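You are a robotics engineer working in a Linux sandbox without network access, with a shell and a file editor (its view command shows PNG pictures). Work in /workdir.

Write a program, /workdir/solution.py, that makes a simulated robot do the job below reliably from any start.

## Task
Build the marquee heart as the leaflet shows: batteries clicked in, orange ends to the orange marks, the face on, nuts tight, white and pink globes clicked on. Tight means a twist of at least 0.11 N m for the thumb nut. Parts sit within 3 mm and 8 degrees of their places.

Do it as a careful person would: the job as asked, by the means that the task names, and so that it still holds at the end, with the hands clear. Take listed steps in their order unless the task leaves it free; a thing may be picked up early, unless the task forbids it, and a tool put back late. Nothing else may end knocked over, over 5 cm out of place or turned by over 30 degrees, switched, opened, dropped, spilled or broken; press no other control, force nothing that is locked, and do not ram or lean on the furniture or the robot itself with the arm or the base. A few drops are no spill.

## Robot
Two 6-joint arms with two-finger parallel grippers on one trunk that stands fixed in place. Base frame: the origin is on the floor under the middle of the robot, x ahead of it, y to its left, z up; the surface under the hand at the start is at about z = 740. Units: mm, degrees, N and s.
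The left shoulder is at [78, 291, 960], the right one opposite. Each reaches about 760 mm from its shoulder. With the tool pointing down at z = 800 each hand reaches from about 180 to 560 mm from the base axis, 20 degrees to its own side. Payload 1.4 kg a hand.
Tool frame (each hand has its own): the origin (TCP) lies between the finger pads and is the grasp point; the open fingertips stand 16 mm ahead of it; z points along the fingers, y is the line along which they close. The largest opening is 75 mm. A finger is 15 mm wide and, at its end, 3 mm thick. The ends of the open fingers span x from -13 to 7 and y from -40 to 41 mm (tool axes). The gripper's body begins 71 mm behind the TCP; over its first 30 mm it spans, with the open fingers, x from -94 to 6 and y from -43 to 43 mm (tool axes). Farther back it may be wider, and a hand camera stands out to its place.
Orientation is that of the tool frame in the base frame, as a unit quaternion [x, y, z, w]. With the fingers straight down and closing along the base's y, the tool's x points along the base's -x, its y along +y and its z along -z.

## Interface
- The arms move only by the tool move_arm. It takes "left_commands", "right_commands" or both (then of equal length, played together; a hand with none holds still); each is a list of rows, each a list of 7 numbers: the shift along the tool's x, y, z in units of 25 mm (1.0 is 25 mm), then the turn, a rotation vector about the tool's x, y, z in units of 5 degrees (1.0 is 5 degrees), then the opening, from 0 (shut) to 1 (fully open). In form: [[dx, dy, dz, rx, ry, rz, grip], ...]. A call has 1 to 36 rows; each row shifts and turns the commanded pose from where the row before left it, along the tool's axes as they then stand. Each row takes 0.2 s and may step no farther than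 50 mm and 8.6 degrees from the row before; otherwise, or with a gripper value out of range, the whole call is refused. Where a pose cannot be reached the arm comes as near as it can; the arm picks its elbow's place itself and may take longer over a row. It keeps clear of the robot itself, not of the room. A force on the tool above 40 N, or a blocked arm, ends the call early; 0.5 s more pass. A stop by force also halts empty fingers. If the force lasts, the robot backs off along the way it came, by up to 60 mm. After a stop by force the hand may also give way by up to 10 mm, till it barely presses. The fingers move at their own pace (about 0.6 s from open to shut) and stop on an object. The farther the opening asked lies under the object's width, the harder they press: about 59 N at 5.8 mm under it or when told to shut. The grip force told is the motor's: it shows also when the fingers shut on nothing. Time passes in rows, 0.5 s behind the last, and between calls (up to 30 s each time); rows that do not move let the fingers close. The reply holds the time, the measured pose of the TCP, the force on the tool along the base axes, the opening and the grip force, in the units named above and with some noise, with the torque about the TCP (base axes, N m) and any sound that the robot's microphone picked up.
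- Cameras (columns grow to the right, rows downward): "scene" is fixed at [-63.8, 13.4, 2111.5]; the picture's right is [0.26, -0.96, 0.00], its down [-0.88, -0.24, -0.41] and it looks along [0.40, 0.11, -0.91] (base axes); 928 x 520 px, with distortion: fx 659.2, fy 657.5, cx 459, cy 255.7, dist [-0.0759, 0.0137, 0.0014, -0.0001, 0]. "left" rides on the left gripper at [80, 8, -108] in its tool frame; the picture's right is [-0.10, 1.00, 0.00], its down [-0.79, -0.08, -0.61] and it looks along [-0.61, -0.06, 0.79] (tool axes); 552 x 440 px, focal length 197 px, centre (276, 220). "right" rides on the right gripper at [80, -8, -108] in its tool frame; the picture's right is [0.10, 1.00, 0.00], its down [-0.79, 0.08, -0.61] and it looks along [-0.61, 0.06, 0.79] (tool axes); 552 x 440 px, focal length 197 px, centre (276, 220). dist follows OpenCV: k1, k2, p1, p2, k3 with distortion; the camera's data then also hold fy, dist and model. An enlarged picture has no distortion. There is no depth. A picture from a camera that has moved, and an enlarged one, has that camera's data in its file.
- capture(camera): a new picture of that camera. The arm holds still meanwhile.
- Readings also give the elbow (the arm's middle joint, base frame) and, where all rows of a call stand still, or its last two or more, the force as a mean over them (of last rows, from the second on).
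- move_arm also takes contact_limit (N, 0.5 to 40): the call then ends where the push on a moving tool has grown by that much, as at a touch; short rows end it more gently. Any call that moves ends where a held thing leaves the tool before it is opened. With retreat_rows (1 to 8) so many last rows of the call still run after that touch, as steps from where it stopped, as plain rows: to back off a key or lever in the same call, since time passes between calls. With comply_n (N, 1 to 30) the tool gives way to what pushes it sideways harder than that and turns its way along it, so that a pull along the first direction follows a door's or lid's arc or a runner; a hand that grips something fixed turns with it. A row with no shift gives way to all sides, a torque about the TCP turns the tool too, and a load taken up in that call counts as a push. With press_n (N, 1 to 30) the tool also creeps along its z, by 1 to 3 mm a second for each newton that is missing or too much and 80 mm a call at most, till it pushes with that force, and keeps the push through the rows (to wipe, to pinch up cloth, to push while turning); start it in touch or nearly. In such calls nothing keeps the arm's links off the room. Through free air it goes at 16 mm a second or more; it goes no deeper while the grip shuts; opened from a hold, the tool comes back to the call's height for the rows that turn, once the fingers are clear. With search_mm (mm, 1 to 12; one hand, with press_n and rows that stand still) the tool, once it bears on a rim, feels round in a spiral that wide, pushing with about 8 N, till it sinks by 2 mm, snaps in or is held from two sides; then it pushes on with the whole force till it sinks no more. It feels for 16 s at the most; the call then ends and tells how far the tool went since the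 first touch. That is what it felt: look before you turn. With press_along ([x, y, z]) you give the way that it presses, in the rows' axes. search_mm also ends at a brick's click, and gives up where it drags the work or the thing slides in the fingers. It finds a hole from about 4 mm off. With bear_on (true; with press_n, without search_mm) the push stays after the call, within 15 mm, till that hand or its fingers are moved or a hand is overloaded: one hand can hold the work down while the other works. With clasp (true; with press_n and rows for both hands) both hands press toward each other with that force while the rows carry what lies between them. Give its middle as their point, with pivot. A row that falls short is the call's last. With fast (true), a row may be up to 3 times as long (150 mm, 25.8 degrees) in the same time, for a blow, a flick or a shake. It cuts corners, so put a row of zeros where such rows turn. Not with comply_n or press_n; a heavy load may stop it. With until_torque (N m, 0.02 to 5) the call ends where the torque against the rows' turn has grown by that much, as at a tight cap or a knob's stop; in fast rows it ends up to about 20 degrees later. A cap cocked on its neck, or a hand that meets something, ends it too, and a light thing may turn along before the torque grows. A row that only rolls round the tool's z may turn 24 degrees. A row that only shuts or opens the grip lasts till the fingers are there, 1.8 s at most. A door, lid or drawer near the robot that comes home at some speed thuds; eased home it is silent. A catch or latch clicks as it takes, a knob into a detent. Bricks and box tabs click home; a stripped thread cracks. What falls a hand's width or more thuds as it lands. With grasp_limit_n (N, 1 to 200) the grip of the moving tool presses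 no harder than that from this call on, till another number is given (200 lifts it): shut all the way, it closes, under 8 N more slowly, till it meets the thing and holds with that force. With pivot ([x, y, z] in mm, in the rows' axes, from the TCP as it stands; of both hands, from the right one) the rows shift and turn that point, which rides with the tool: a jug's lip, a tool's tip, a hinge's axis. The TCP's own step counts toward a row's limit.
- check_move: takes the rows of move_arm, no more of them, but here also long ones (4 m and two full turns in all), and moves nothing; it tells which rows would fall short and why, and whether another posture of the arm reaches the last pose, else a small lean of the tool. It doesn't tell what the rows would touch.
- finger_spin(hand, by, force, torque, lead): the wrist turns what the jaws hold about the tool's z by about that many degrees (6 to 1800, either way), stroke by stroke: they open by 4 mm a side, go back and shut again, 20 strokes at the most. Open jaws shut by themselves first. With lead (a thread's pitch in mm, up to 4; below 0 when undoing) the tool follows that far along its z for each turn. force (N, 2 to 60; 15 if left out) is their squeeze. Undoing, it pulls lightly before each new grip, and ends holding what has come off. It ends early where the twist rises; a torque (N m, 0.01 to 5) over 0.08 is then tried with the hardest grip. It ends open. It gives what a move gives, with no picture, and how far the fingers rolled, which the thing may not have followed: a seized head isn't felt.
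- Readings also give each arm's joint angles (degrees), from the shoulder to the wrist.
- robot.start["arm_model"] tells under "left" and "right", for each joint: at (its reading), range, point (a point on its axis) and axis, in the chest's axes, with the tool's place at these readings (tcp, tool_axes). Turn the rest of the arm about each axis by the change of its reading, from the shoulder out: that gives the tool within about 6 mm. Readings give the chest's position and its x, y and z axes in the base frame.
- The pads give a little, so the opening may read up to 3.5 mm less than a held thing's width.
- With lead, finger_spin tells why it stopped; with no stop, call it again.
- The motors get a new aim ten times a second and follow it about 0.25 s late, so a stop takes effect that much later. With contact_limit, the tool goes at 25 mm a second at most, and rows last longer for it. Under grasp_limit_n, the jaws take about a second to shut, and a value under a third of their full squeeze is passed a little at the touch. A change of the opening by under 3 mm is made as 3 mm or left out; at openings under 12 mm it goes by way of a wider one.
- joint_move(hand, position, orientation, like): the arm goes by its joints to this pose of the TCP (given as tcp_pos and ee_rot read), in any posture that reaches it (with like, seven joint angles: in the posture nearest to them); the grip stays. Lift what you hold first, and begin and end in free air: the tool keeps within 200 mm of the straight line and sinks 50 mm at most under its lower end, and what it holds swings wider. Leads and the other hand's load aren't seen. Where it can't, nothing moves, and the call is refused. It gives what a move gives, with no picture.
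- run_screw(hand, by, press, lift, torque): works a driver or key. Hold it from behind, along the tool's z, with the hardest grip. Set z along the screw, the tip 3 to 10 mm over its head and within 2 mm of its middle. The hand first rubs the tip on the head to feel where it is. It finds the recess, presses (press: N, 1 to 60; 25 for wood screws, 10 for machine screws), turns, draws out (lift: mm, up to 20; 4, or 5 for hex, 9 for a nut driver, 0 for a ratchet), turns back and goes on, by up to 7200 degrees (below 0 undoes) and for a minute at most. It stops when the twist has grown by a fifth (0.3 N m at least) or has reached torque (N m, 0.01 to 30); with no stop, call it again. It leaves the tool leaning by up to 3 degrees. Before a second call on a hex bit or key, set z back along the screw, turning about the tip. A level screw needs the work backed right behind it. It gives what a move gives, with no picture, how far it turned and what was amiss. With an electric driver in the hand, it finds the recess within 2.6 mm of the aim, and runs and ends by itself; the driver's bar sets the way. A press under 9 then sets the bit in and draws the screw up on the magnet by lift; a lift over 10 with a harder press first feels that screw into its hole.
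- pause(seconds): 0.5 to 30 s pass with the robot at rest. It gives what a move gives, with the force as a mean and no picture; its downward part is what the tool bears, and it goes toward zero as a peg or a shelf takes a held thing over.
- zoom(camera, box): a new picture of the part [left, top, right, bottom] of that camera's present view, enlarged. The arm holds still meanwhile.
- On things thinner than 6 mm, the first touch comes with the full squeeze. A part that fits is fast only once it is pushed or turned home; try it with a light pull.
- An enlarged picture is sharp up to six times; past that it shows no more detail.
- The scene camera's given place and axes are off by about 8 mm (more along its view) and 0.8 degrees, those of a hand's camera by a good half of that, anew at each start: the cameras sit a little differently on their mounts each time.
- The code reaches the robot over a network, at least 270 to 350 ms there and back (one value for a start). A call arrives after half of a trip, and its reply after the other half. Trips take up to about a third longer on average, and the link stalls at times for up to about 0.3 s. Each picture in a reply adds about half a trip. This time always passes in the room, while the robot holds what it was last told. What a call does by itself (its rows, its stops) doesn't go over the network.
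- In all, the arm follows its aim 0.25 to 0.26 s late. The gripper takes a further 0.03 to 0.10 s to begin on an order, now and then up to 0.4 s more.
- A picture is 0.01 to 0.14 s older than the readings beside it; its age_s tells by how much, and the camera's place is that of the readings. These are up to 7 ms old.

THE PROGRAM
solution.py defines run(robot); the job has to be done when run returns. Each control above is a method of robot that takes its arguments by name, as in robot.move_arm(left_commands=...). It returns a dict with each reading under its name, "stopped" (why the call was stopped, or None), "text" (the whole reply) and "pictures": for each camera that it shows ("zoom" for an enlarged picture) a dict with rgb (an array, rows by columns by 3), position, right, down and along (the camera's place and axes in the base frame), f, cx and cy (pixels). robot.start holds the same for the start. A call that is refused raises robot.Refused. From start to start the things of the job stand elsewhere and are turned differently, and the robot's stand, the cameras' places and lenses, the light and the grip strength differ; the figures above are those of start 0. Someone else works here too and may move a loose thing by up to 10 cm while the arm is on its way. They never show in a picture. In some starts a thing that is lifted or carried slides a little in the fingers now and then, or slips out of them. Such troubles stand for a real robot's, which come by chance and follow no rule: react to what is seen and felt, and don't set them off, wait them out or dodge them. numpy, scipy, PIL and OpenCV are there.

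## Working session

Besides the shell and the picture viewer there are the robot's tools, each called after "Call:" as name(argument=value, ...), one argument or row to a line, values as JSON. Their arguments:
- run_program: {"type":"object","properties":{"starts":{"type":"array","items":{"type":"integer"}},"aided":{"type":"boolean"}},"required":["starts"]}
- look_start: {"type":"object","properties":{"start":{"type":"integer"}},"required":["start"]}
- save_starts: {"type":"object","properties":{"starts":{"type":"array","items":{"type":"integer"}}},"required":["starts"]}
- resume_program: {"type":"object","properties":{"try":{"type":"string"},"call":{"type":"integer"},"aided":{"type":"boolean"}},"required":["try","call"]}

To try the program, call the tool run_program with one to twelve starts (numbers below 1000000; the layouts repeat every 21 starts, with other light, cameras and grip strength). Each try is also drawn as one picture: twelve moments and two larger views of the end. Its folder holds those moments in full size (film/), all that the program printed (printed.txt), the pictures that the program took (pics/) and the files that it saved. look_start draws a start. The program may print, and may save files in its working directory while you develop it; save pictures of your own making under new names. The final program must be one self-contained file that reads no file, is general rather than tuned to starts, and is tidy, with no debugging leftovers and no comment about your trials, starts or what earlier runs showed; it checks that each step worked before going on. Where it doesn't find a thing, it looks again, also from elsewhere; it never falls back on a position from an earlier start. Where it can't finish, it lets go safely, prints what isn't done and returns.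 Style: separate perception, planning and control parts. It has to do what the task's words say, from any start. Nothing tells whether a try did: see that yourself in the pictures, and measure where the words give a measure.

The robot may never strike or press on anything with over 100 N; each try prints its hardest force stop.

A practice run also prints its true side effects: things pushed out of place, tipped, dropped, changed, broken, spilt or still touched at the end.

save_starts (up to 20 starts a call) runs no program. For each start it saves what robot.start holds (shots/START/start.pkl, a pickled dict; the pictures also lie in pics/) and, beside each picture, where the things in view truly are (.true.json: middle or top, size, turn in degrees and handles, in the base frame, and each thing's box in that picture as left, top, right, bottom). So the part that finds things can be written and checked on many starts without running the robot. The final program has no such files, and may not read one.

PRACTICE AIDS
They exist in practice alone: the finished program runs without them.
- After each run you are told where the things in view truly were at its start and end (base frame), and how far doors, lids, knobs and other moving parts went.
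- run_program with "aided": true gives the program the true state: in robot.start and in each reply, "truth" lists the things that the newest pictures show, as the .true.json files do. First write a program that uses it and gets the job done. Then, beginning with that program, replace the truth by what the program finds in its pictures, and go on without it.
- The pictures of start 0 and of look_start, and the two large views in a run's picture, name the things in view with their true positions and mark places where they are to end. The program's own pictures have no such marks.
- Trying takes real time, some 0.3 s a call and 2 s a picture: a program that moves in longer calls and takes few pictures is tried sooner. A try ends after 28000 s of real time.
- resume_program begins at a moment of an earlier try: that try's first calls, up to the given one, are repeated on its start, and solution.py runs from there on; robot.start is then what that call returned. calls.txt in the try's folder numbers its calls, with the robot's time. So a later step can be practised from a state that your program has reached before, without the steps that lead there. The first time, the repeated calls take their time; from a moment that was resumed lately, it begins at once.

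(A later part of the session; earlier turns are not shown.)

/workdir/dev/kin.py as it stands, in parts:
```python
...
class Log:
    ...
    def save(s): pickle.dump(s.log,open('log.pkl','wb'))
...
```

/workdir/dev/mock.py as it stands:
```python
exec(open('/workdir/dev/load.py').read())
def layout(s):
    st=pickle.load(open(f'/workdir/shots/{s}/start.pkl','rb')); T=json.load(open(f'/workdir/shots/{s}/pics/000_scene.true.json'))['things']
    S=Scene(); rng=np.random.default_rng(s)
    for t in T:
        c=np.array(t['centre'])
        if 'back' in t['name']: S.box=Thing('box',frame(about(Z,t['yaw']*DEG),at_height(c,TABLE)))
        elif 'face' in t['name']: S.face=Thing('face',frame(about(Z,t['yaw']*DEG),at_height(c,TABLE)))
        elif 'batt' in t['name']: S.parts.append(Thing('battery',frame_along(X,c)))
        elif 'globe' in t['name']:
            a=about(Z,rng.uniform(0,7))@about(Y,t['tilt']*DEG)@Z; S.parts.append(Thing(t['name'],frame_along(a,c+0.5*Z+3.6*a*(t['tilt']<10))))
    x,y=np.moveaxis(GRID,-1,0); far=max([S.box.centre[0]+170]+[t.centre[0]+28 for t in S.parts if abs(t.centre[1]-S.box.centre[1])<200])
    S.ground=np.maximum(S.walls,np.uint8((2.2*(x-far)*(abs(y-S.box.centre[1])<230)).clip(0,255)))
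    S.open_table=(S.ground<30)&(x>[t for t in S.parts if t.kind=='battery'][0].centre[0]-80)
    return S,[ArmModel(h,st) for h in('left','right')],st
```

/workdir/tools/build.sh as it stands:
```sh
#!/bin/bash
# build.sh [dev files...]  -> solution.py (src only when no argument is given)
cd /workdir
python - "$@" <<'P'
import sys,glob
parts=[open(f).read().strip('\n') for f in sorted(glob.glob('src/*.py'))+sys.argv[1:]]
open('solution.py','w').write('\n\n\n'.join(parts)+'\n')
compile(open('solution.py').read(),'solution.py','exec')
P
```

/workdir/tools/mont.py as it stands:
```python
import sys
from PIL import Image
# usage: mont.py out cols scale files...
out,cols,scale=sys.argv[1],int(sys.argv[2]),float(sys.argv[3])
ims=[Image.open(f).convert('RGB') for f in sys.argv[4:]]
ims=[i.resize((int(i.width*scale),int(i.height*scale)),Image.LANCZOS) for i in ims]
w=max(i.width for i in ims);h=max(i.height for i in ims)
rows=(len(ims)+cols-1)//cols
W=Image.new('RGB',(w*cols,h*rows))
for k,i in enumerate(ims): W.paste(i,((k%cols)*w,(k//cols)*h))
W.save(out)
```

View /tmp/m.png

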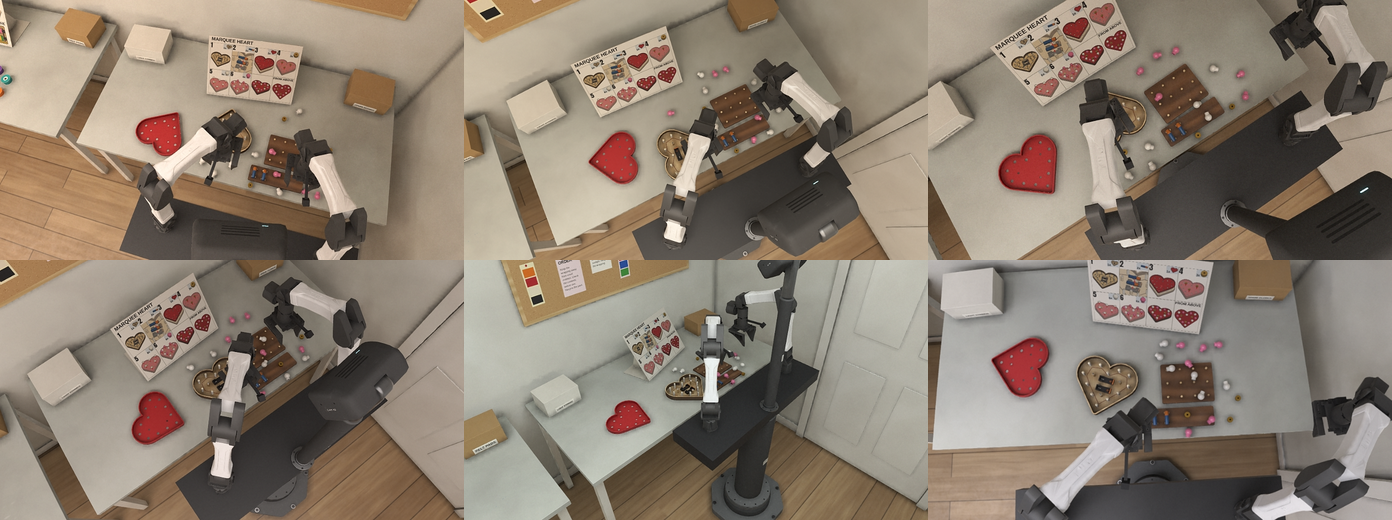

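```bash
cd /workdir && cat > solution.py <<'P'
import numpy as np, cv2
from PIL import Image
def proj(p,P):
    q=(P-np.array(p['position']))@np.array([p['right'],p['down'],p['along']]).T
    return q[...,:2]/q[...,2:]*p['f']+(p['cx'],p['cy'])
def run(robot):
    p=robot.start['pictures']['scene']
    y,s=np.meshgrid(np.arange(-400,600,3.),np.arange(0,200,3.))
    P=np.stack([690+0.5*s,y,760+0.85*s],-1)
    c=cv2.remap(np.asarray(p['rgb']),proj(p,P).astype(np.float32),None,cv2.INTER_LINEAR).astype(float)
    red=(c[...,0]>2.2*c[...,1])&(c[...,2]>0.8*c[...,1])&(c[...,0]>60)
    u=proj(p,P[red]); m=np.median(u,0); size=np.array([232,130])*1.15
    lo=np.clip(m-size/2,0,np.array(p['rgb'].shape[1::-1])-size)
    z=robot.zoom(camera='scene',box=[int(v) for v in np.r_[lo,lo+size]])['pictures']['zoom']
    Image.fromarray(np.asarray(z['rgb'])).save('leaf.png')
P
```

```text
(no output)
```

Call:
run_program(
  starts=[0,1,2,3,4,5,6,7,8,10,11,13],
  aided=true,
)

```text
start 0: the program ran to its end; ended at 1 s after 1 calls; force stops 0; side effects: none; picture: runs/030_start0/film.png
truly, at the start (base frame, mm): heart back box middle [556.0, 187.0, 758.0], turned 93.0 degrees; red heart face middle [478.0, 476.0, 749.0], turned 71.0 degrees; white globe middle [335.0, 189.0, 752.0], turned 165.0 degrees; pink globe middle [493.0, -180.0, 760.0], turned 10.0 degrees; white globe middle [470.0, 33.0, 752.0], turned 81.0 degrees; pink globe middle [401.0, -79.0, 760.0], turned 93.0 degrees; white globe middle [396.0, 126.0, 752.0], turned 163.0 degrees; pink globe middle [421.0, -294.0, 752.0], turned -86.0 degrees; white globe middle [330.0, -107.0, 752.0], turned -143.0 degrees; pink globe middle [362.0, -216.0, 752.0], turned -124.0 degrees; white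 globe middle [377.0, 256.0, 752.0], turned -19.0 degrees; pink globe middle [356.0, -269.0, 752.0], turned -180.0 degrees; white globe middle [742.0, -119.0, 752.0], turned -42.0 degrees; pink globe middle [500.0, -37.0, 759.0], turned -5.0 degrees; battery middle [386.0, 19.0, 755.0], turned 0.0 degrees; battery middle [386.0, -25.0, 755.0], turned 0.0 degrees
truly, at the end (base frame, mm): heart back box middle [556.0, 187.0, 758.0], turned 93.0 degrees; red heart face middle [478.0, 476.0, 749.0], turned 71.0 degrees; white globe middle [335.0, 189.0, 752.0], turned 165.0 degrees; pink globe middle [493.0, -180.0, 760.0], turned 10.0 degrees; white globe middle [470.0, 33.0, 752.0], turned 81.0 degrees; pink globe middle [401.0, -79.0, 760.0], turned 93.0 degrees; white globe middle [396.0, 126.0, 752.0], turned 163.0 degrees; pink globe middle [421.0, -294.0, 752.0], turned -86.0 degrees; white globe middle [330.0, -107.0, 752.0], turned -143.0 degrees; pink globe middle [362.0, -216.0, 752.0], turned -124.0 degrees; white globe middle [377.0, 256.0, 752.0], turned -19.0 degrees; pink globe middle [356.0, -269.0, 752.0], turned -180.0 degrees; white globe middle [742.0, -119.0, 752.0], turned -42.0 degrees; pink globe middle [500.0, -37.0, 759.0], turned -5.0 degrees; battery middle [386.0, 19.0, 755.0], turned 0.0 degrees; battery middle [386.0, -25.0, 755.0], turned 0.0 degrees

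start 1: the program ran to its end; ended at 1 s after 1 calls; force stops 0; side effects: none; picture: runs/030_start1/film.png
truly, at the start (base frame, mm): heart back box middle [377.0, 100.0, 758.0], turned -5.0 degrees; red heart face middle [492.0, 399.0, 749.0], turned 161.0 degrees; white globe middle [595.0, -119.0, 751.0], turned 96.0 degrees; pink globe middle [455.0, -357.0, 752.0], turned 79.0 degrees; white globe middle [527.0, -346.0, 752.0], turned -124.0 degrees; pink globe middle [648.0, -259.0, 752.0], turned -157.0 degrees; white globe middle [676.0, -139.0, 752.0], turned -144.0 degrees; pink globe middle [282.0, -201.0, 752.0], turned -35.0 degrees; white globe middle [279.0, -285.0, 752.0], turned -104.0 degrees; pink globe middle [567.0, 75.0, 752.0], turned 68.0 degrees; white globe middle [356.0, -374.0, 752.0], turned -160.0 degrees; pink globe middle [650.0, -200.0, 752.0], turned -178.0 degrees; white globe middle [413.0, -78.0, 752.0], turned -12.0 degrees; pink globe middle [363.0, -268.0, 760.0], turned 39.0 degrees; battery middle [336.0, -81.0, 755.0], turned 0.0 degrees; battery middle [336.0, -125.0, 755.0], turned 0.0 degrees
truly, at the end (base frame, mm): heart back box middle [377.0, 100.0, 758.0], turned -5.0 degrees; red heart face middle [492.0, 399.0, 749.0], turned 161.0 degrees; white globe middle [595.0, -119.0, 751.0], turned 96.0 degrees; pink globe middle [455.0, -357.0, 752.0], turned 79.0 degrees; white globe middle [527.0, -346.0, 752.0], turned -124.0 degrees; pink globe middle [648.0, -259.0, 752.0], turned -157.0 degrees; white globe middle [676.0, -139.0, 752.0], turned -144.0 degrees; pink globe middle [282.0, -201.0, 752.0], turned -35.0 degrees; white globe middle [279.0, -285.0, 752.0], turned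 -104.0 degrees; pink globe middle [567.0, 75.0, 752.0], turned 68.0 degrees; white globe middle [356.0, -374.0, 752.0], turned -160.0 degrees; pink globe middle [650.0, -200.0, 752.0], turned -178.0 degrees; white globe middle [413.0, -78.0, 752.0], turned -12.0 degrees; pink globe middle [363.0, -268.0, 760.0], turned 39.0 degrees; battery middle [336.0, -81.0, 755.0], turned 0.0 degrees; battery middle [336.0, -125.0, 755.0], turned 0.0 degrees

start 2: the program ran to its end; ended at 1 s after 1 calls; force stops 0; side effects: none; picture: runs/030_start2/film.png
truly, at the start (base frame, mm): heart back box middle [471.0, 162.0, 758.0], turned 88.0 degrees; red heart face middle [445.0, 503.0, 749.0], turned -81.0 degrees; white globe middle [329.0, -126.0, 755.0], turned -130.0 degrees; pink globe middle [339.0, -334.0, 752.0], turned 85.0 degrees; white globe middle [294.0, 107.0, 752.0], turned -135.0 degrees; pink globe middle [430.0, -21.0, 760.0], turned -161.0 degrees; white globe middle [245.0, 224.0, 752.0], turned -153.0 degrees; pink globe middle [259.0, -298.0, 752.0], turned 140.0 degrees; white globe middle [411.0, -260.0, 752.0], turned 45.0 degrees; pink globe middle [554.0, -19.0, 752.0], turned -71.0 degrees; white globe middle [228.0, 136.0, 752.0], turned -180.0 degrees; pink globe middle [550.0, -177.0, 752.0], turned -67.0 degrees; white globe middle [270.0, -133.0, 760.0], turned -104.0 degrees; pink globe middle [573.0, -107.0, 752.0], turned 71.0 degrees; battery middle [286.0, 19.0, 755.0], turned 0.0 degrees; battery middle [286.0, -25.0, 755.0], turned 0.0 degrees
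truly, at the end (base frame, mm): heart back box middle [471.0, 162.0, 758.0], turned 88.0 degrees; red heart face middle [445.0, 503.0, 749.0], turned -81.0 degrees; white globe middle [329.0, -126.0, 755.0], turned -130.0 degrees; pink globe middle [339.0, -334.0, 752.0], turned 85.0 degrees; white globe middle [294.0, 107.0, 752.0], turned -135.0 degrees; pink globe middle [430.0, -21.0, 760.0], turned -161.0 degrees; white globe middle [245.0, 224.0, 752.0], turned -153.0 degrees; pink globe middle [259.0, -298.0, 752.0], turned 140.0 degrees; white globe middle [411.0, -260.0, 752.0], turned 45.0 degrees; pink globe middle [554.0, -19.0, 752.0], turned -71.0 degrees; white globe middle [228.0, 136.0, 752.0], turned -180.0 degrees; pink globe middle [550.0, -177.0, 752.0], turned -67.0 degrees; white globe middle [270.0, -133.0, 760.0], turned -104.0 degrees; pink globe middle [573.0, -107.0, 752.0], turned 71.0 degrees; battery middle [286.0, 19.0, 755.0], turned 0.0 degrees; battery middle [286.0, -25.0, 755.0], turned 0.0 degrees

start 3: the program ran to its end; ended at 1 s after 1 calls; force stops 0; side effects: none; picture: runs/030_start3/film.png
truly, at the start (base frame, mm): heart back box middle [465.0, 140.0, 758.0], turned -90.0 degrees; red heart face middle [515.0, 477.0, 749.0], turned -109.0 degrees; white globe middle [629.0, -310.0, 752.0], turned -36.0 degrees; pink globe middle [706.0, 39.0, 752.0], turned 19.0 degrees; white globe middle [361.0, -271.0, 752.0], turned -52.0 degrees; pink globe middle [477.0, -68.0, 759.0], turned 144.0 degrees; white globe middle [431.0, -77.0, 758.0], turned 48.0 degrees; pink globe middle [535.0, -175.0, 760.0], turned -68.0 degrees; white globe middle [693.0, -205.0, 752.0], turned -66.0 degrees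; pink globe middle [634.0, -229.0, 752.0], turned -174.0 degrees; white globe middle [419.0, -248.0, 751.0], turned 18.0 degrees; pink globe middle [619.0, 187.0, 752.0], turned 38.0 degrees; white globe middle [460.0, -162.0, 760.0], turned 116.0 degrees; pink globe middle [331.0, 34.0, 752.0], turned -4.0 degrees; battery middle [386.0, 19.0, 755.0], turned 0.0 degrees; battery middle [386.0, -25.0, 755.0], turned 0.0 degrees
truly, at the end (base frame, mm): heart back box middle [465.0, 140.0, 758.0], turned -90.0 degrees; red heart face middle [515.0, 477.0, 749.0], turned -109.0 degrees; white globe middle [629.0, -310.0, 752.0], turned -36.0 degrees; pink globe middle [706.0, 39.0, 752.0], turned 19.0 degrees; white globe middle [361.0, -271.0, 752.0], turned -52.0 degrees; pink globe middle [477.0, -68.0, 759.0], turned 144.0 degrees; white globe middle [431.0, -77.0, 758.0], turned 48.0 degrees; pink globe middle [535.0, -175.0, 760.0], turned -68.0 degrees; white globe middle [693.0, -205.0, 752.0], turned -66.0 degrees; pink globe middle [634.0, -229.0, 752.0], turned -174.0 degrees; white globe middle [419.0, -248.0, 751.0], turned 18.0 degrees; pink globe middle [619.0, 187.0, 752.0], turned 38.0 degrees; white globe middle [460.0, -162.0, 760.0], turned 116.0 degrees; pink globe middle [331.0, 34.0, 752.0], turned -4.0 degrees; battery middle [386.0, 19.0, 755.0], turned 0.0 degrees; battery middle [386.0, -25.0, 755.0], turned 0.0 degrees

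start 4: the program ran to its end; ended at 1 s after 1 calls; force stops 0; side effects: none; picture: runs/030_start4/film.png
truly, at the start (base frame, mm): heart back box middle [468.0, 185.0, 758.0], turned 96.0 degrees; red heart face middle [386.0, 503.0, 749.0], turned -51.0 degrees; white globe middle [265.0, -120.0, 760.0], turned -95.0 degrees; pink globe middle [370.0, 23.0, 752.0], turned 179.0 degrees; white globe middle [318.0, 183.0, 752.0], turned -73.0 degrees; pink globe middle [550.0, -155.0, 752.0], turned -20.0 degrees; white globe middle [254.0, -194.0, 760.0], turned 79.0 degrees; pink globe middle [514.0, -244.0, 752.0], turned 38.0 degrees; white globe middle [261.0, 137.0, 752.0], turned -118.0 degrees; pink globe middle [333.0, -98.0, 759.0], turned -177.0 degrees; white globe middle [329.0, -184.0, 756.0], turned 43.0 degrees; pink globe middle [402.0, -129.0, 760.0], turned -154.0 degrees; white globe middle [575.0, -3.0, 752.0], turned -51.0 degrees; pink globe middle [256.0, -290.0, 752.0], turned -71.0 degrees; battery middle [286.0, 19.0, 755.0], turned 0.0 degrees; battery middle [286.0, -25.0, 755.0], turned 0.0 degrees
truly, at the end (base frame, mm): heart back box middle [468.0, 185.0, 758.0], turned 96.0 degrees; red heart face middle [386.0, 503.0, 749.0], turned -51.0 degrees; white globe middle [265.0, -120.0, 760.0], turned -95.0 degrees; pink globe middle [370.0, 23.0, 752.0], turned 179.0 degrees; white globe middle [318.0, 183.0, 752.0], turned -73.0 degrees; pink globe middle [550.0, -155.0, 752.0], turned -20.0 degrees; white globe middle [254.0, -194.0, 760.0], turned 79.0 degrees; pink globe middle [514.0, -244.0, 752.0], turned 38.0 degrees; white globe middle [261.0, 137.0, 752.0], turned -118.0 degrees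; pink globe middle [333.0, -98.0, 759.0], turned -177.0 degrees; white globe middle [329.0, -184.0, 756.0], turned 43.0 degrees; pink globe middle [402.0, -129.0, 760.0], turned -154.0 degrees; white globe middle [575.0, -3.0, 752.0], turned -51.0 degrees; pink globe middle [256.0, -290.0, 752.0], turned -71.0 degrees; battery middle [286.0, 19.0, 755.0], turned 0.0 degrees; battery middle [286.0, -25.0, 755.0], turned 0.0 degrees

start 5: the program ran to its end; ended at 1 s after 1 calls; force stops 0; side effects: none; picture: runs/030_start5/film.png
truly, at the start (base frame, mm): heart back box middle [415.0, 40.0, 758.0], turned -90.0 degrees; red heart face middle [444.0, 350.0, 749.0], turned -47.0 degrees; white globe middle [564.0, -16.0, 752.0], turned 8.0 degrees; pink globe middle [340.0, -360.0, 752.0], turned 170.0 degrees; white globe middle [569.0, 108.0, 752.0], turned 36.0 degrees; pink globe middle [662.0, -195.0, 752.0], turned 172.0 degrees; white globe middle [295.0, -343.0, 752.0], turned 76.0 degrees; pink globe middle [431.0, -201.0, 760.0], turned 8.0 degrees; white globe middle [274.0, -215.0, 752.0], turned -26.0 degrees; pink globe middle [638.0, -269.0, 752.0], turned 171.0 degrees; white globe middle [383.0, -172.0, 757.0], turned 42.0 degrees; pink globe middle [587.0, -115.0, 752.0], turned -6.0 degrees; white globe middle [487.0, -246.0, 760.0], turned -142.0 degrees; pink globe middle [275.0, -70.0, 752.0], turned 87.0 degrees; battery middle [336.0, -81.0, 755.0], turned 0.0 degrees; battery middle [336.0, -125.0, 755.0], turned 0.0 degrees
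truly, at the end (base frame, mm): heart back box middle [415.0, 40.0, 758.0], turned -90.0 degrees; red heart face middle [444.0, 350.0, 749.0], turned -47.0 degrees; white globe middle [564.0, -16.0, 752.0], turned 8.0 degrees; pink globe middle [340.0, -360.0, 752.0], turned 170.0 degrees; white globe middle [569.0, 108.0, 752.0], turned 36.0 degrees; pink globe middle [662.0, -195.0, 752.0], turned 172.0 degrees; white globe middle [295.0, -343.0, 752.0], turned 76.0 degrees; pink globe middle [431.0, -201.0, 760.0], turned 8.0 degrees; white globe middle [274.0, -215.0, 752.0], turned -26.0 degrees; pink globe middle [638.0, -269.0, 752.0], turned 171.0 degrees; white globe middle [383.0, -172.0, 757.0], turned 42.0 degrees; pink globe middle [587.0, -115.0, 752.0], turned -6.0 degrees; white globe middle [487.0, -246.0, 760.0], turned -142.0 degrees; pink globe middle [275.0, -70.0, 752.0], turned 87.0 degrees; battery middle [336.0, -81.0, 755.0], turned 0.0 degrees; battery middle [336.0, -125.0, 755.0], turned 0.0 degrees

start 6: the program ran to its end; ended at 1 s after 1 calls; force stops 0; side effects: none; picture: runs/030_start6/film.png
truly, at the start (base frame, mm): heart back box middle [340.0, 213.0, 758.0], turned -88.0 degrees; red heart face middle [456.0, 530.0, 749.0], turned -102.0 degrees; white globe middle [555.0, -70.0, 752.0], turned 178.0 degrees; pink globe middle [307.0, -216.0, 752.0], turned 172.0 degrees; white globe middle [541.0, 177.0, 752.0], turned 132.0 degrees; pink globe middle [405.0, -96.0, 760.0], turned -123.0 degrees; white globe middle [436.0, -94.0, 760.0], turned -163.0 degrees; pink globe middle [518.0, -218.0, 752.0], turned -167.0 degrees; white globe middle [487.0, 88.0, 752.0], turned -133.0 degrees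; pink globe middle [245.0, -229.0, 752.0], turned -5.0 degrees; white globe middle [354.0, 1.0, 760.0], turned -98.0 degrees; pink globe middle [424.0, -179.0, 752.0], turned -29.0 degrees; white globe middle [546.0, -8.0, 752.0], turned 135.0 degrees; pink globe middle [468.0, -229.0, 752.0], turned -87.0 degrees; battery middle [286.0, 69.0, 755.0], turned 0.0 degrees; battery middle [286.0, 25.0, 755.0], turned 0.0 degrees
truly, at the end (base frame, mm): heart back box middle [340.0, 213.0, 758.0], turned -88.0 degrees; red heart face middle [456.0, 530.0, 749.0], turned -102.0 degrees; white globe middle [555.0, -70.0, 752.0], turned 178.0 degrees; pink globe middle [307.0, -216.0, 752.0], turned 172.0 degrees; white globe middle [541.0, 177.0, 752.0], turned 132.0 degrees; pink globe middle [405.0, -96.0, 760.0], turned -123.0 degrees; white globe middle [436.0, -94.0, 760.0], turned -163.0 degrees; pink globe middle [518.0, -218.0, 752.0], turned -167.0 degrees; white globe middle [487.0, 88.0, 752.0], turned -133.0 degrees; pink globe middle [245.0, -229.0, 752.0], turned -5.0 degrees; white globe middle [354.0, 1.0, 760.0], turned -98.0 degrees; pink globe middle [424.0, -179.0, 752.0], turned -29.0 degrees; white globe middle [546.0, -8.0, 752.0], turned 135.0 degrees; pink globe middle [468.0, -229.0, 752.0], turned -87.0 degrees; battery middle [286.0, 69.0, 755.0], turned 0.0 degrees; battery middle [286.0, 25.0, 755.0], turned 0.0 degrees

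start 7: the program ran to its end; ended at 0 s after 1 calls; force stops 0; side effects: none; picture: runs/030_start7/film.png
truly, at the start (base frame, mm): heart back box middle [415.0, 90.0, 758.0], turned -90.0 degrees; red heart face middle [474.0, 373.0, 749.0], turned 175.0 degrees; white globe middle [513.0, -37.0, 751.0], turned 95.0 degrees; pink globe middle [624.0, -86.0, 752.0], turned 142.0 degrees; white globe middle [663.0, -269.0, 752.0], turned 26.0 degrees; pink globe middle [367.0, -216.0, 760.0], turned 105.0 degrees; white globe middle [535.0, -231.0, 760.0], turned 71.0 degrees; pink globe middle [477.0, -305.0, 751.0], turned 75.0 degrees; white globe middle [382.0, -167.0, 756.0], turned 9.0 degrees; pink globe middle [475.0, -345.0, 752.0], turned -95.0 degrees; white globe middle [646.0, 3.0, 752.0], turned 141.0 degrees; pink globe middle [639.0, -175.0, 752.0], turned -7.0 degrees; white globe middle [636.0, 71.0, 752.0], turned 162.0 degrees; pink globe middle [367.0, -313.0, 752.0], turned -25.0 degrees; battery middle [336.0, -31.0, 755.0], turned 0.0 degrees; battery middle [336.0, -75.0, 755.0], turned 0.0 degrees
truly, at the end (base frame, mm): heart back box middle [415.0, 90.0, 758.0], turned -90.0 degrees; red heart face middle [474.0, 373.0, 749.0], turned 175.0 degrees; white globe middle [513.0, -37.0, 751.0], turned 95.0 degrees; pink globe middle [624.0, -86.0, 752.0], turned 142.0 degrees; white globe middle [663.0, -269.0, 752.0], turned 26.0 degrees; pink globe middle [367.0, -216.0, 760.0], turned 105.0 degrees; white globe middle [535.0, -231.0, 760.0], turned 71.0 degrees; pink globe middle [477.0, -305.0, 751.0], turned 75.0 degrees; white globe middle [382.0, -167.0, 756.0], turned 9.0 degrees; pink globe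 middle [475.0, -345.0, 752.0], turned -95.0 degrees; white globe middle [646.0, 3.0, 752.0], turned 141.0 degrees; pink globe middle [639.0, -175.0, 752.0], turned -7.0 degrees; white globe middle [636.0, 71.0, 752.0], turned 162.0 degrees; pink globe middle [367.0, -313.0, 752.0], turned -25.0 degrees; battery middle [336.0, -31.0, 755.0], turned 0.0 degrees; battery middle [336.0, -75.0, 755.0], turned 0.0 degrees

start 8: the program ran to its end; ended at 1 s after 1 calls; force stops 0; side effects: none; picture: runs/030_start8/film.png
truly, at the start (base frame, mm): heart back box middle [415.0, -10.0, 758.0], turned -90.0 degrees; red heart face middle [424.0, 329.0, 749.0], turned -132.0 degrees; white globe middle [271.0, -106.0, 752.0], turned 151.0 degrees; pink globe middle [315.0, -238.0, 760.0], turned 176.0 degrees; white globe middle [513.0, -401.0, 752.0], turned -113.0 degrees; pink globe middle [310.0, -313.0, 760.0], turned 20.0 degrees; white globe middle [605.0, -168.0, 752.0], turned 100.0 degrees; pink globe middle [379.0, -455.0, 752.0], turned -57.0 degrees; white globe middle [370.0, -329.0, 760.0], turned -153.0 degrees; pink globe middle [494.0, -204.0, 760.0], turned -156.0 degrees; white globe middle [595.0, -105.0, 752.0], turned -176.0 degrees; pink globe middle [636.0, -251.0, 752.0], turned 121.0 degrees; white globe middle [576.0, -247.0, 752.0], turned 78.0 degrees; pink globe middle [608.0, -42.0, 752.0], turned 126.0 degrees; battery middle [336.0, -131.0, 755.0], turned 0.0 degrees; battery middle [336.0, -175.0, 755.0], turned 0.0 degrees
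truly, at the end (base frame, mm): heart back box middle [415.0, -10.0, 758.0], turned -90.0 degrees; red heart face middle [424.0, 329.0, 749.0], turned -132.0 degrees; white globe middle [271.0, -106.0, 752.0], turned 151.0 degrees; pink globe middle [315.0, -238.0, 760.0], turned 176.0 degrees; white globe middle [513.0, -401.0, 752.0], turned -113.0 degrees; pink globe middle [310.0, -313.0, 760.0], turned 20.0 degrees; white globe middle [605.0, -168.0, 752.0], turned 100.0 degrees; pink globe middle [379.0, -455.0, 752.0], turned -57.0 degrees; white globe middle [370.0, -329.0, 760.0], turned -153.0 degrees; pink globe middle [494.0, -204.0, 760.0], turned -156.0 degrees; white globe middle [595.0, -105.0, 752.0], turned -176.0 degrees; pink globe middle [636.0, -251.0, 752.0], turned 121.0 degrees; white globe middle [576.0, -247.0, 752.0], turned 78.0 degrees; pink globe middle [608.0, -42.0, 752.0], turned 126.0 degrees; battery middle [336.0, -131.0, 755.0], turned 0.0 degrees; battery middle [336.0, -175.0, 755.0], turned 0.0 degrees

start 10: the program ran to its end; ended at 1 s after 1 calls; force stops 0; side effects: none; picture: runs/030_start10/film.png
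truly, at the start (base frame, mm): heart back box middle [465.0, -10.0, 758.0], turned -90.0 degrees; red heart face middle [464.0, 318.0, 749.0], turned 100.0 degrees; white globe middle [480.0, 143.0, 752.0], turned -72.0 degrees; pink globe middle [545.0, -298.0, 760.0], turned 160.0 degrees; white globe middle [499.0, -309.0, 760.0], turned -61.0 degrees; pink globe middle [709.0, -281.0, 752.0], turned 141.0 degrees; white globe middle [494.0, -442.0, 752.0], turned -127.0 degrees; pink globe middle [327.0, -134.0, 752.0], turned 169.0 degrees; white globe middle [557.0, -396.0, 752.0], turned 27.0 degrees; pink globe middle [635.0, -178.0, 752.0], turned 82.0 degrees; white globe middle [408.0, -460.0, 752.0], turned 168.0 degrees; pink globe middle [391.0, -363.0, 753.0], turned -120.0 degrees; white globe middle [635.0, -15.0, 752.0], turned 172.0 degrees; pink globe middle [649.0, -339.0, 752.0], turned -48.0 degrees; battery middle [386.0, -131.0, 755.0], turned 0.0 degrees; battery middle [386.0, -175.0, 755.0], turned 0.0 degrees
truly, at the end (base frame, mm): heart back box middle [465.0, -10.0, 758.0], turned -90.0 degrees; red heart face middle [464.0, 318.0, 749.0], turned 100.0 degrees; white globe middle [480.0, 143.0, 752.0], turned -72.0 degrees; pink globe middle [545.0, -298.0, 760.0], turned 160.0 degrees; white globe middle [499.0, -309.0, 760.0], turned -61.0 degrees; pink globe middle [709.0, -281.0, 752.0], turned 141.0 degrees; white globe middle [494.0, -442.0, 752.0], turned -127.0 degrees; pink globe middle [327.0, -134.0, 752.0], turned 169.0 degrees; white globe middle [557.0, -396.0, 752.0], turned 27.0 degrees; pink globe middle [635.0, -178.0, 752.0], turned 82.0 degrees; white globe middle [408.0, -460.0, 752.0], turned 168.0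 degrees; pink globe middle [391.0, -363.0, 753.0], turned -120.0 degrees; white globe middle [635.0, -15.0, 752.0], turned 172.0 degrees; pink globe middle [649.0, -339.0, 752.0], turned -48.0 degrees; battery middle [386.0, -131.0, 755.0], turned 0.0 degrees; battery middle [386.0, -175.0, 755.0], turned 0.0 degrees

start 11: the program ran to its end; ended at 1 s after 1 calls; force stops 0; side effects: none; picture: runs/030_start11/film.png
truly, at the start (base frame, mm): heart back box middle [391.0, 27.0, 758.0], turned -88.0 degrees; red heart face middle [476.0, 320.0, 749.0], turned 78.0 degrees; white globe middle [538.0, -78.0, 752.0], turned -119.0 degrees; pink globe middle [433.0, -403.0, 752.0], turned 59.0 degrees; white globe middle [381.0, -334.0, 754.0], turned -146.0 degrees; pink globe middle [582.0, -439.0, 752.0], turned 37.0 degrees; white globe middle [658.0, -234.0, 752.0], turned -87.0 degrees; pink globe middle [489.0, -389.0, 752.0], turned -1.0 degrees; white globe middle [281.0, -381.0, 752.0], turned 136.0 degrees; pink globe middle [598.0, -221.0, 752.0], turned 63.0 degrees; white globe middle [603.0, 84.0, 752.0], turned 55.0 degrees; pink globe middle [456.0, -321.0, 760.0], turned 84.0 degrees; white globe middle [560.0, -5.0, 752.0], turned 180.0 degrees; pink globe middle [375.0, -415.0, 752.0], turned 39.0 degrees; battery middle [336.0, -131.0, 755.0], turned 0.0 degrees; battery middle [336.0, -175.0, 755.0], turned 0.0 degrees
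truly, at the end (base frame, mm): heart back box middle [391.0, 27.0, 758.0], turned -88.0 degrees; red heart face middle [476.0, 320.0, 749.0], turned 78.0 degrees; white globe middle [538.0, -78.0, 752.0], turned -119.0 degrees; pink globe middle [433.0, -403.0, 752.0], turned 59.0 degrees; white globe middle [381.0, -334.0, 754.0], turned -146.0 degrees; pink globe middle [582.0, -439.0, 752.0], turned 37.0 degrees; white globe middle [658.0, -234.0, 752.0], turned -87.0 degrees; pink globe middle [489.0, -389.0, 752.0], turned -1.0 degrees; white globe middle [281.0, -381.0, 752.0], turned 136.0 degrees; pink globe middle [598.0, -221.0, 752.0], turned 63.0 degrees; white globe middle [603.0, 84.0, 752.0], turned 55.0 degrees; pink globe middle [456.0, -321.0, 760.0], turned 84.0 degrees; white globe middle [560.0, -5.0, 752.0], turned 180.0 degrees; pink globe middle [375.0, -415.0, 752.0], turned 39.0 degrees; battery middle [336.0, -131.0, 755.0], turned 0.0 degrees; battery middle [336.0, -175.0, 755.0], turned 0.0 degrees

start 13: the program ran to its end; ended at 1 s after 1 calls; force stops 0; side effects: none; picture: runs/030_start13/film.png
truly, at the start (base frame, mm): heart back box middle [415.0, 190.0, 758.0], turned -90.0 degrees; red heart face middle [476.0, 479.0, 749.0], turned -150.0 degrees; white globe middle [486.0, -55.0, 760.0], turned 97.0 degrees; pink globe middle [594.0, 187.0, 752.0], turned 150.0 degrees; white globe middle [606.0, 125.0, 752.0], turned -125.0 degrees; pink globe middle [538.0, -218.0, 752.0], turned 100.0 degrees; white globe middle [614.0, 61.0, 752.0], turned -104.0 degrees; pink globe middle [363.0, -72.0, 760.0], turned -113.0 degrees; white globe middle [424.0, -224.0, 752.0], turned 107.0 degrees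; pink globe middle [362.0, -197.0, 752.0], turned -146.0 degrees; white globe middle [606.0, 274.0, 752.0], turned 174.0 degrees; pink globe middle [312.0, -220.0, 752.0], turned -169.0 degrees; white globe middle [620.0, -115.0, 752.0], turned 3.0 degrees; pink globe middle [400.0, -110.0, 759.0], turned 126.0 degrees; battery middle [336.0, 69.0, 755.0], turned 0.0 degrees; battery middle [336.0, 25.0, 755.0], turned 0.0 degrees
truly, at the end (base frame, mm): heart back box middle [415.0, 190.0, 758.0], turned -90.0 degrees; red heart face middle [476.0, 479.0, 749.0], turned -150.0 degrees; white globe middle [486.0, -55.0, 760.0], turned 97.0 degrees; pink globe middle [594.0, 187.0, 752.0], turned 150.0 degrees; white globe middle [606.0, 125.0, 752.0], turned -125.0 degrees; pink globe middle [538.0, -218.0, 752.0], turned 100.0 degrees; white globe middle [614.0, 61.0, 752.0], turned -104.0 degrees; pink globe middle [363.0, -72.0, 760.0], turned -113.0 degrees; white globe middle [424.0, -224.0, 752.0], turned 107.0 degrees; pink globe middle [362.0, -197.0, 752.0], turned -146.0 degrees; white globe middle [606.0, 274.0, 752.0], turned 174.0 degrees; pink globe middle [312.0, -220.0, 752.0], turned -169.0 degrees; white globe middle [620.0, -115.0, 752.0], turned 3.0 degrees; pink globe middle [400.0, -110.0, 759.0], turned 126.0 degrees; battery middle [336.0, 69.0, 755.0], turned 0.0 degrees; battery middle [336.0, 25.0, 755.0], turned 0.0 degrees
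```

```bash
cd /workdir; tools/build.sh; python tools/mont.py /tmp/m.png 3 0.62 runs/030_start*/leaf.png
```

```text
(no output)
```

View /tmp/m.png

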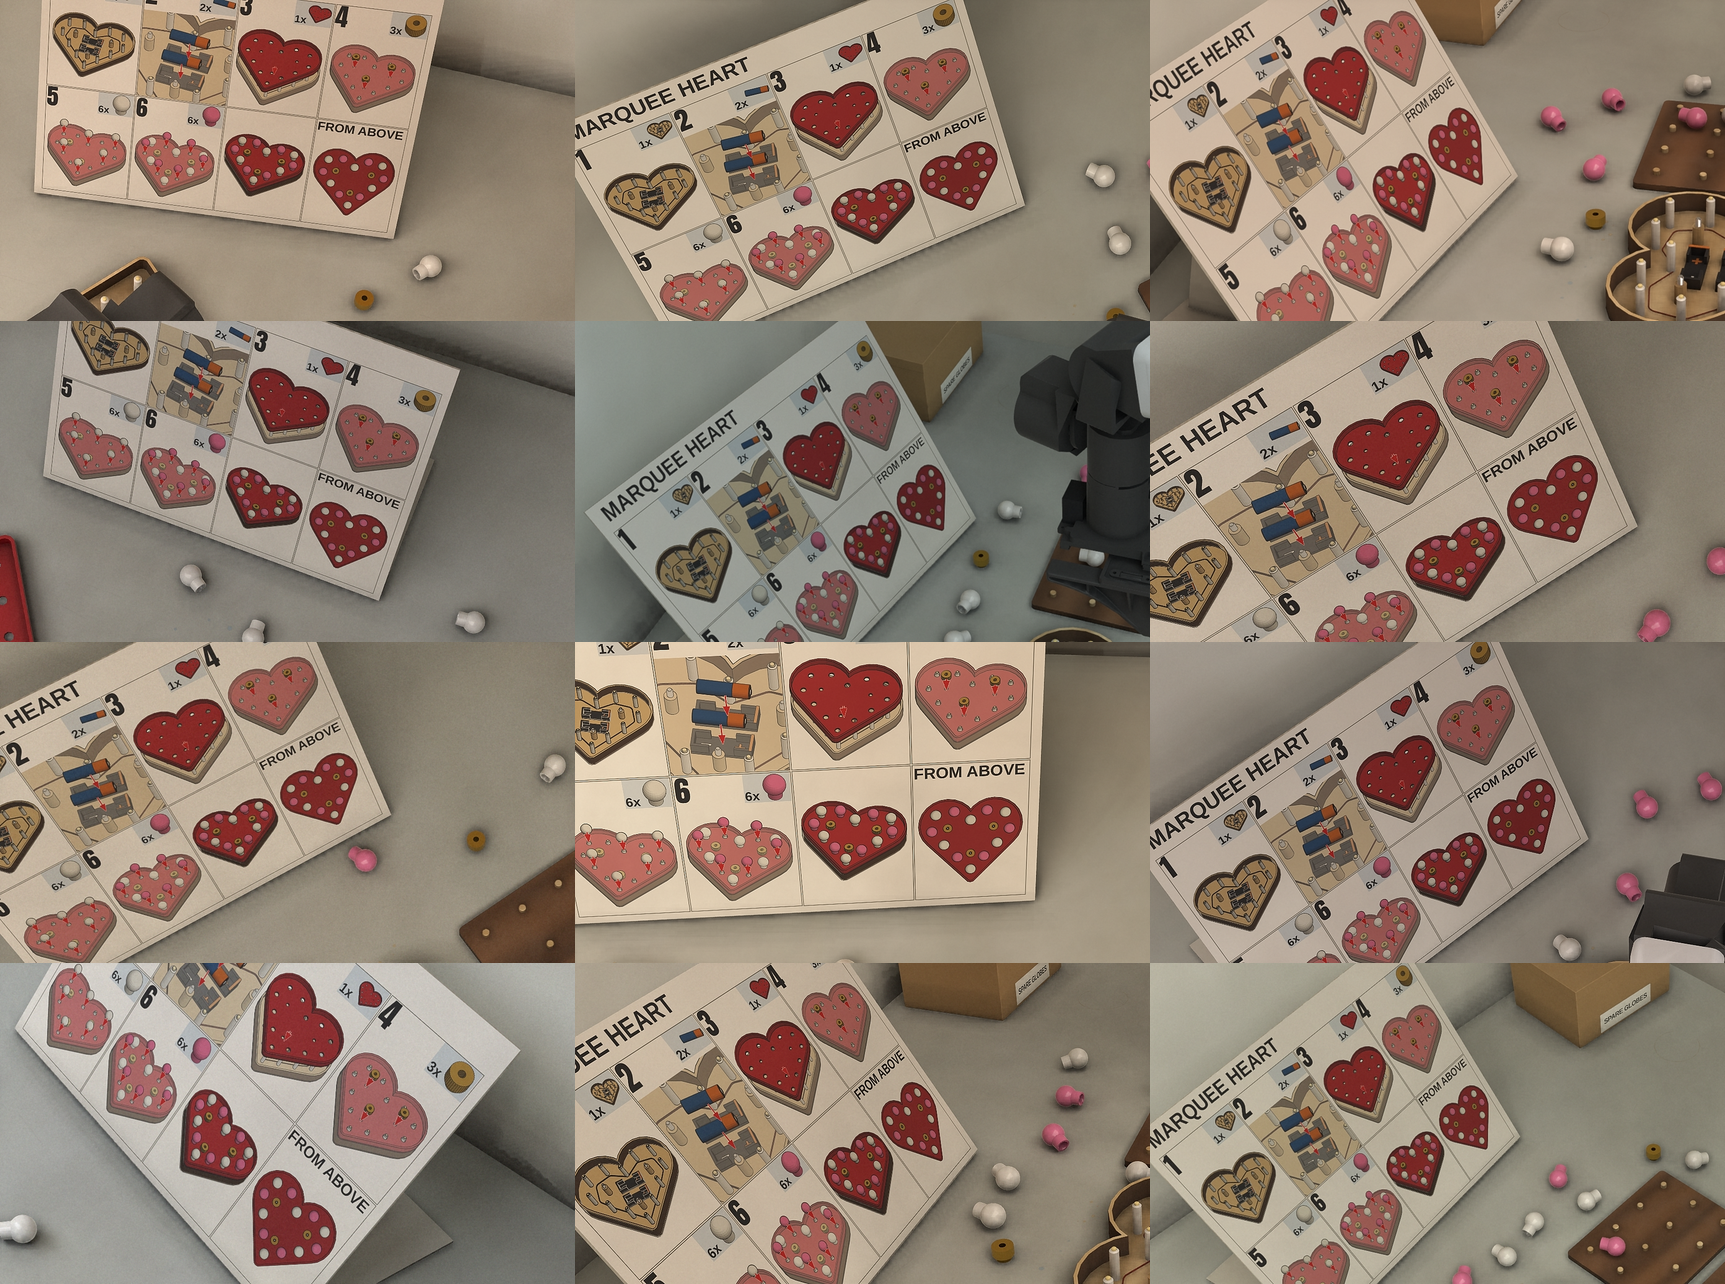

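```bash
cd /workdir && ls && wc -l src/* solution.py && cat tools/build.sh && tools/build.sh dev/log.py && (OMP_NUM_THREADS=1 timeout 550 python dev/dry.py 8 2>&1 | tail -20)
```

```text
dev
pics
runs
shots
solution.py
src
start0
tools
   345 src/10_geometry.py
   702 src/20_perception.py
   440 src/30_planning.py
   143 src/40_control.py
   600 src/50_job.py
  2236 solution.py
  4466 total
#!/bin/bash
# build.sh [dev files...]  -> solution.py (src only when no argument is given)
cd /workdir
python - "$@" <<'P'
import sys,glob
parts=[open(f).read().strip('\n') for f in sorted(glob.glob('src/*.py'))+sys.argv[1:]]
open('solution.py','w').write('\n\n\n'.join(parts)+'\n')
compile(open('solution.py').read(),'solution.py','exec')
P
8: The heart is built.
   calls 775 sim 1269s cpu 67s
```

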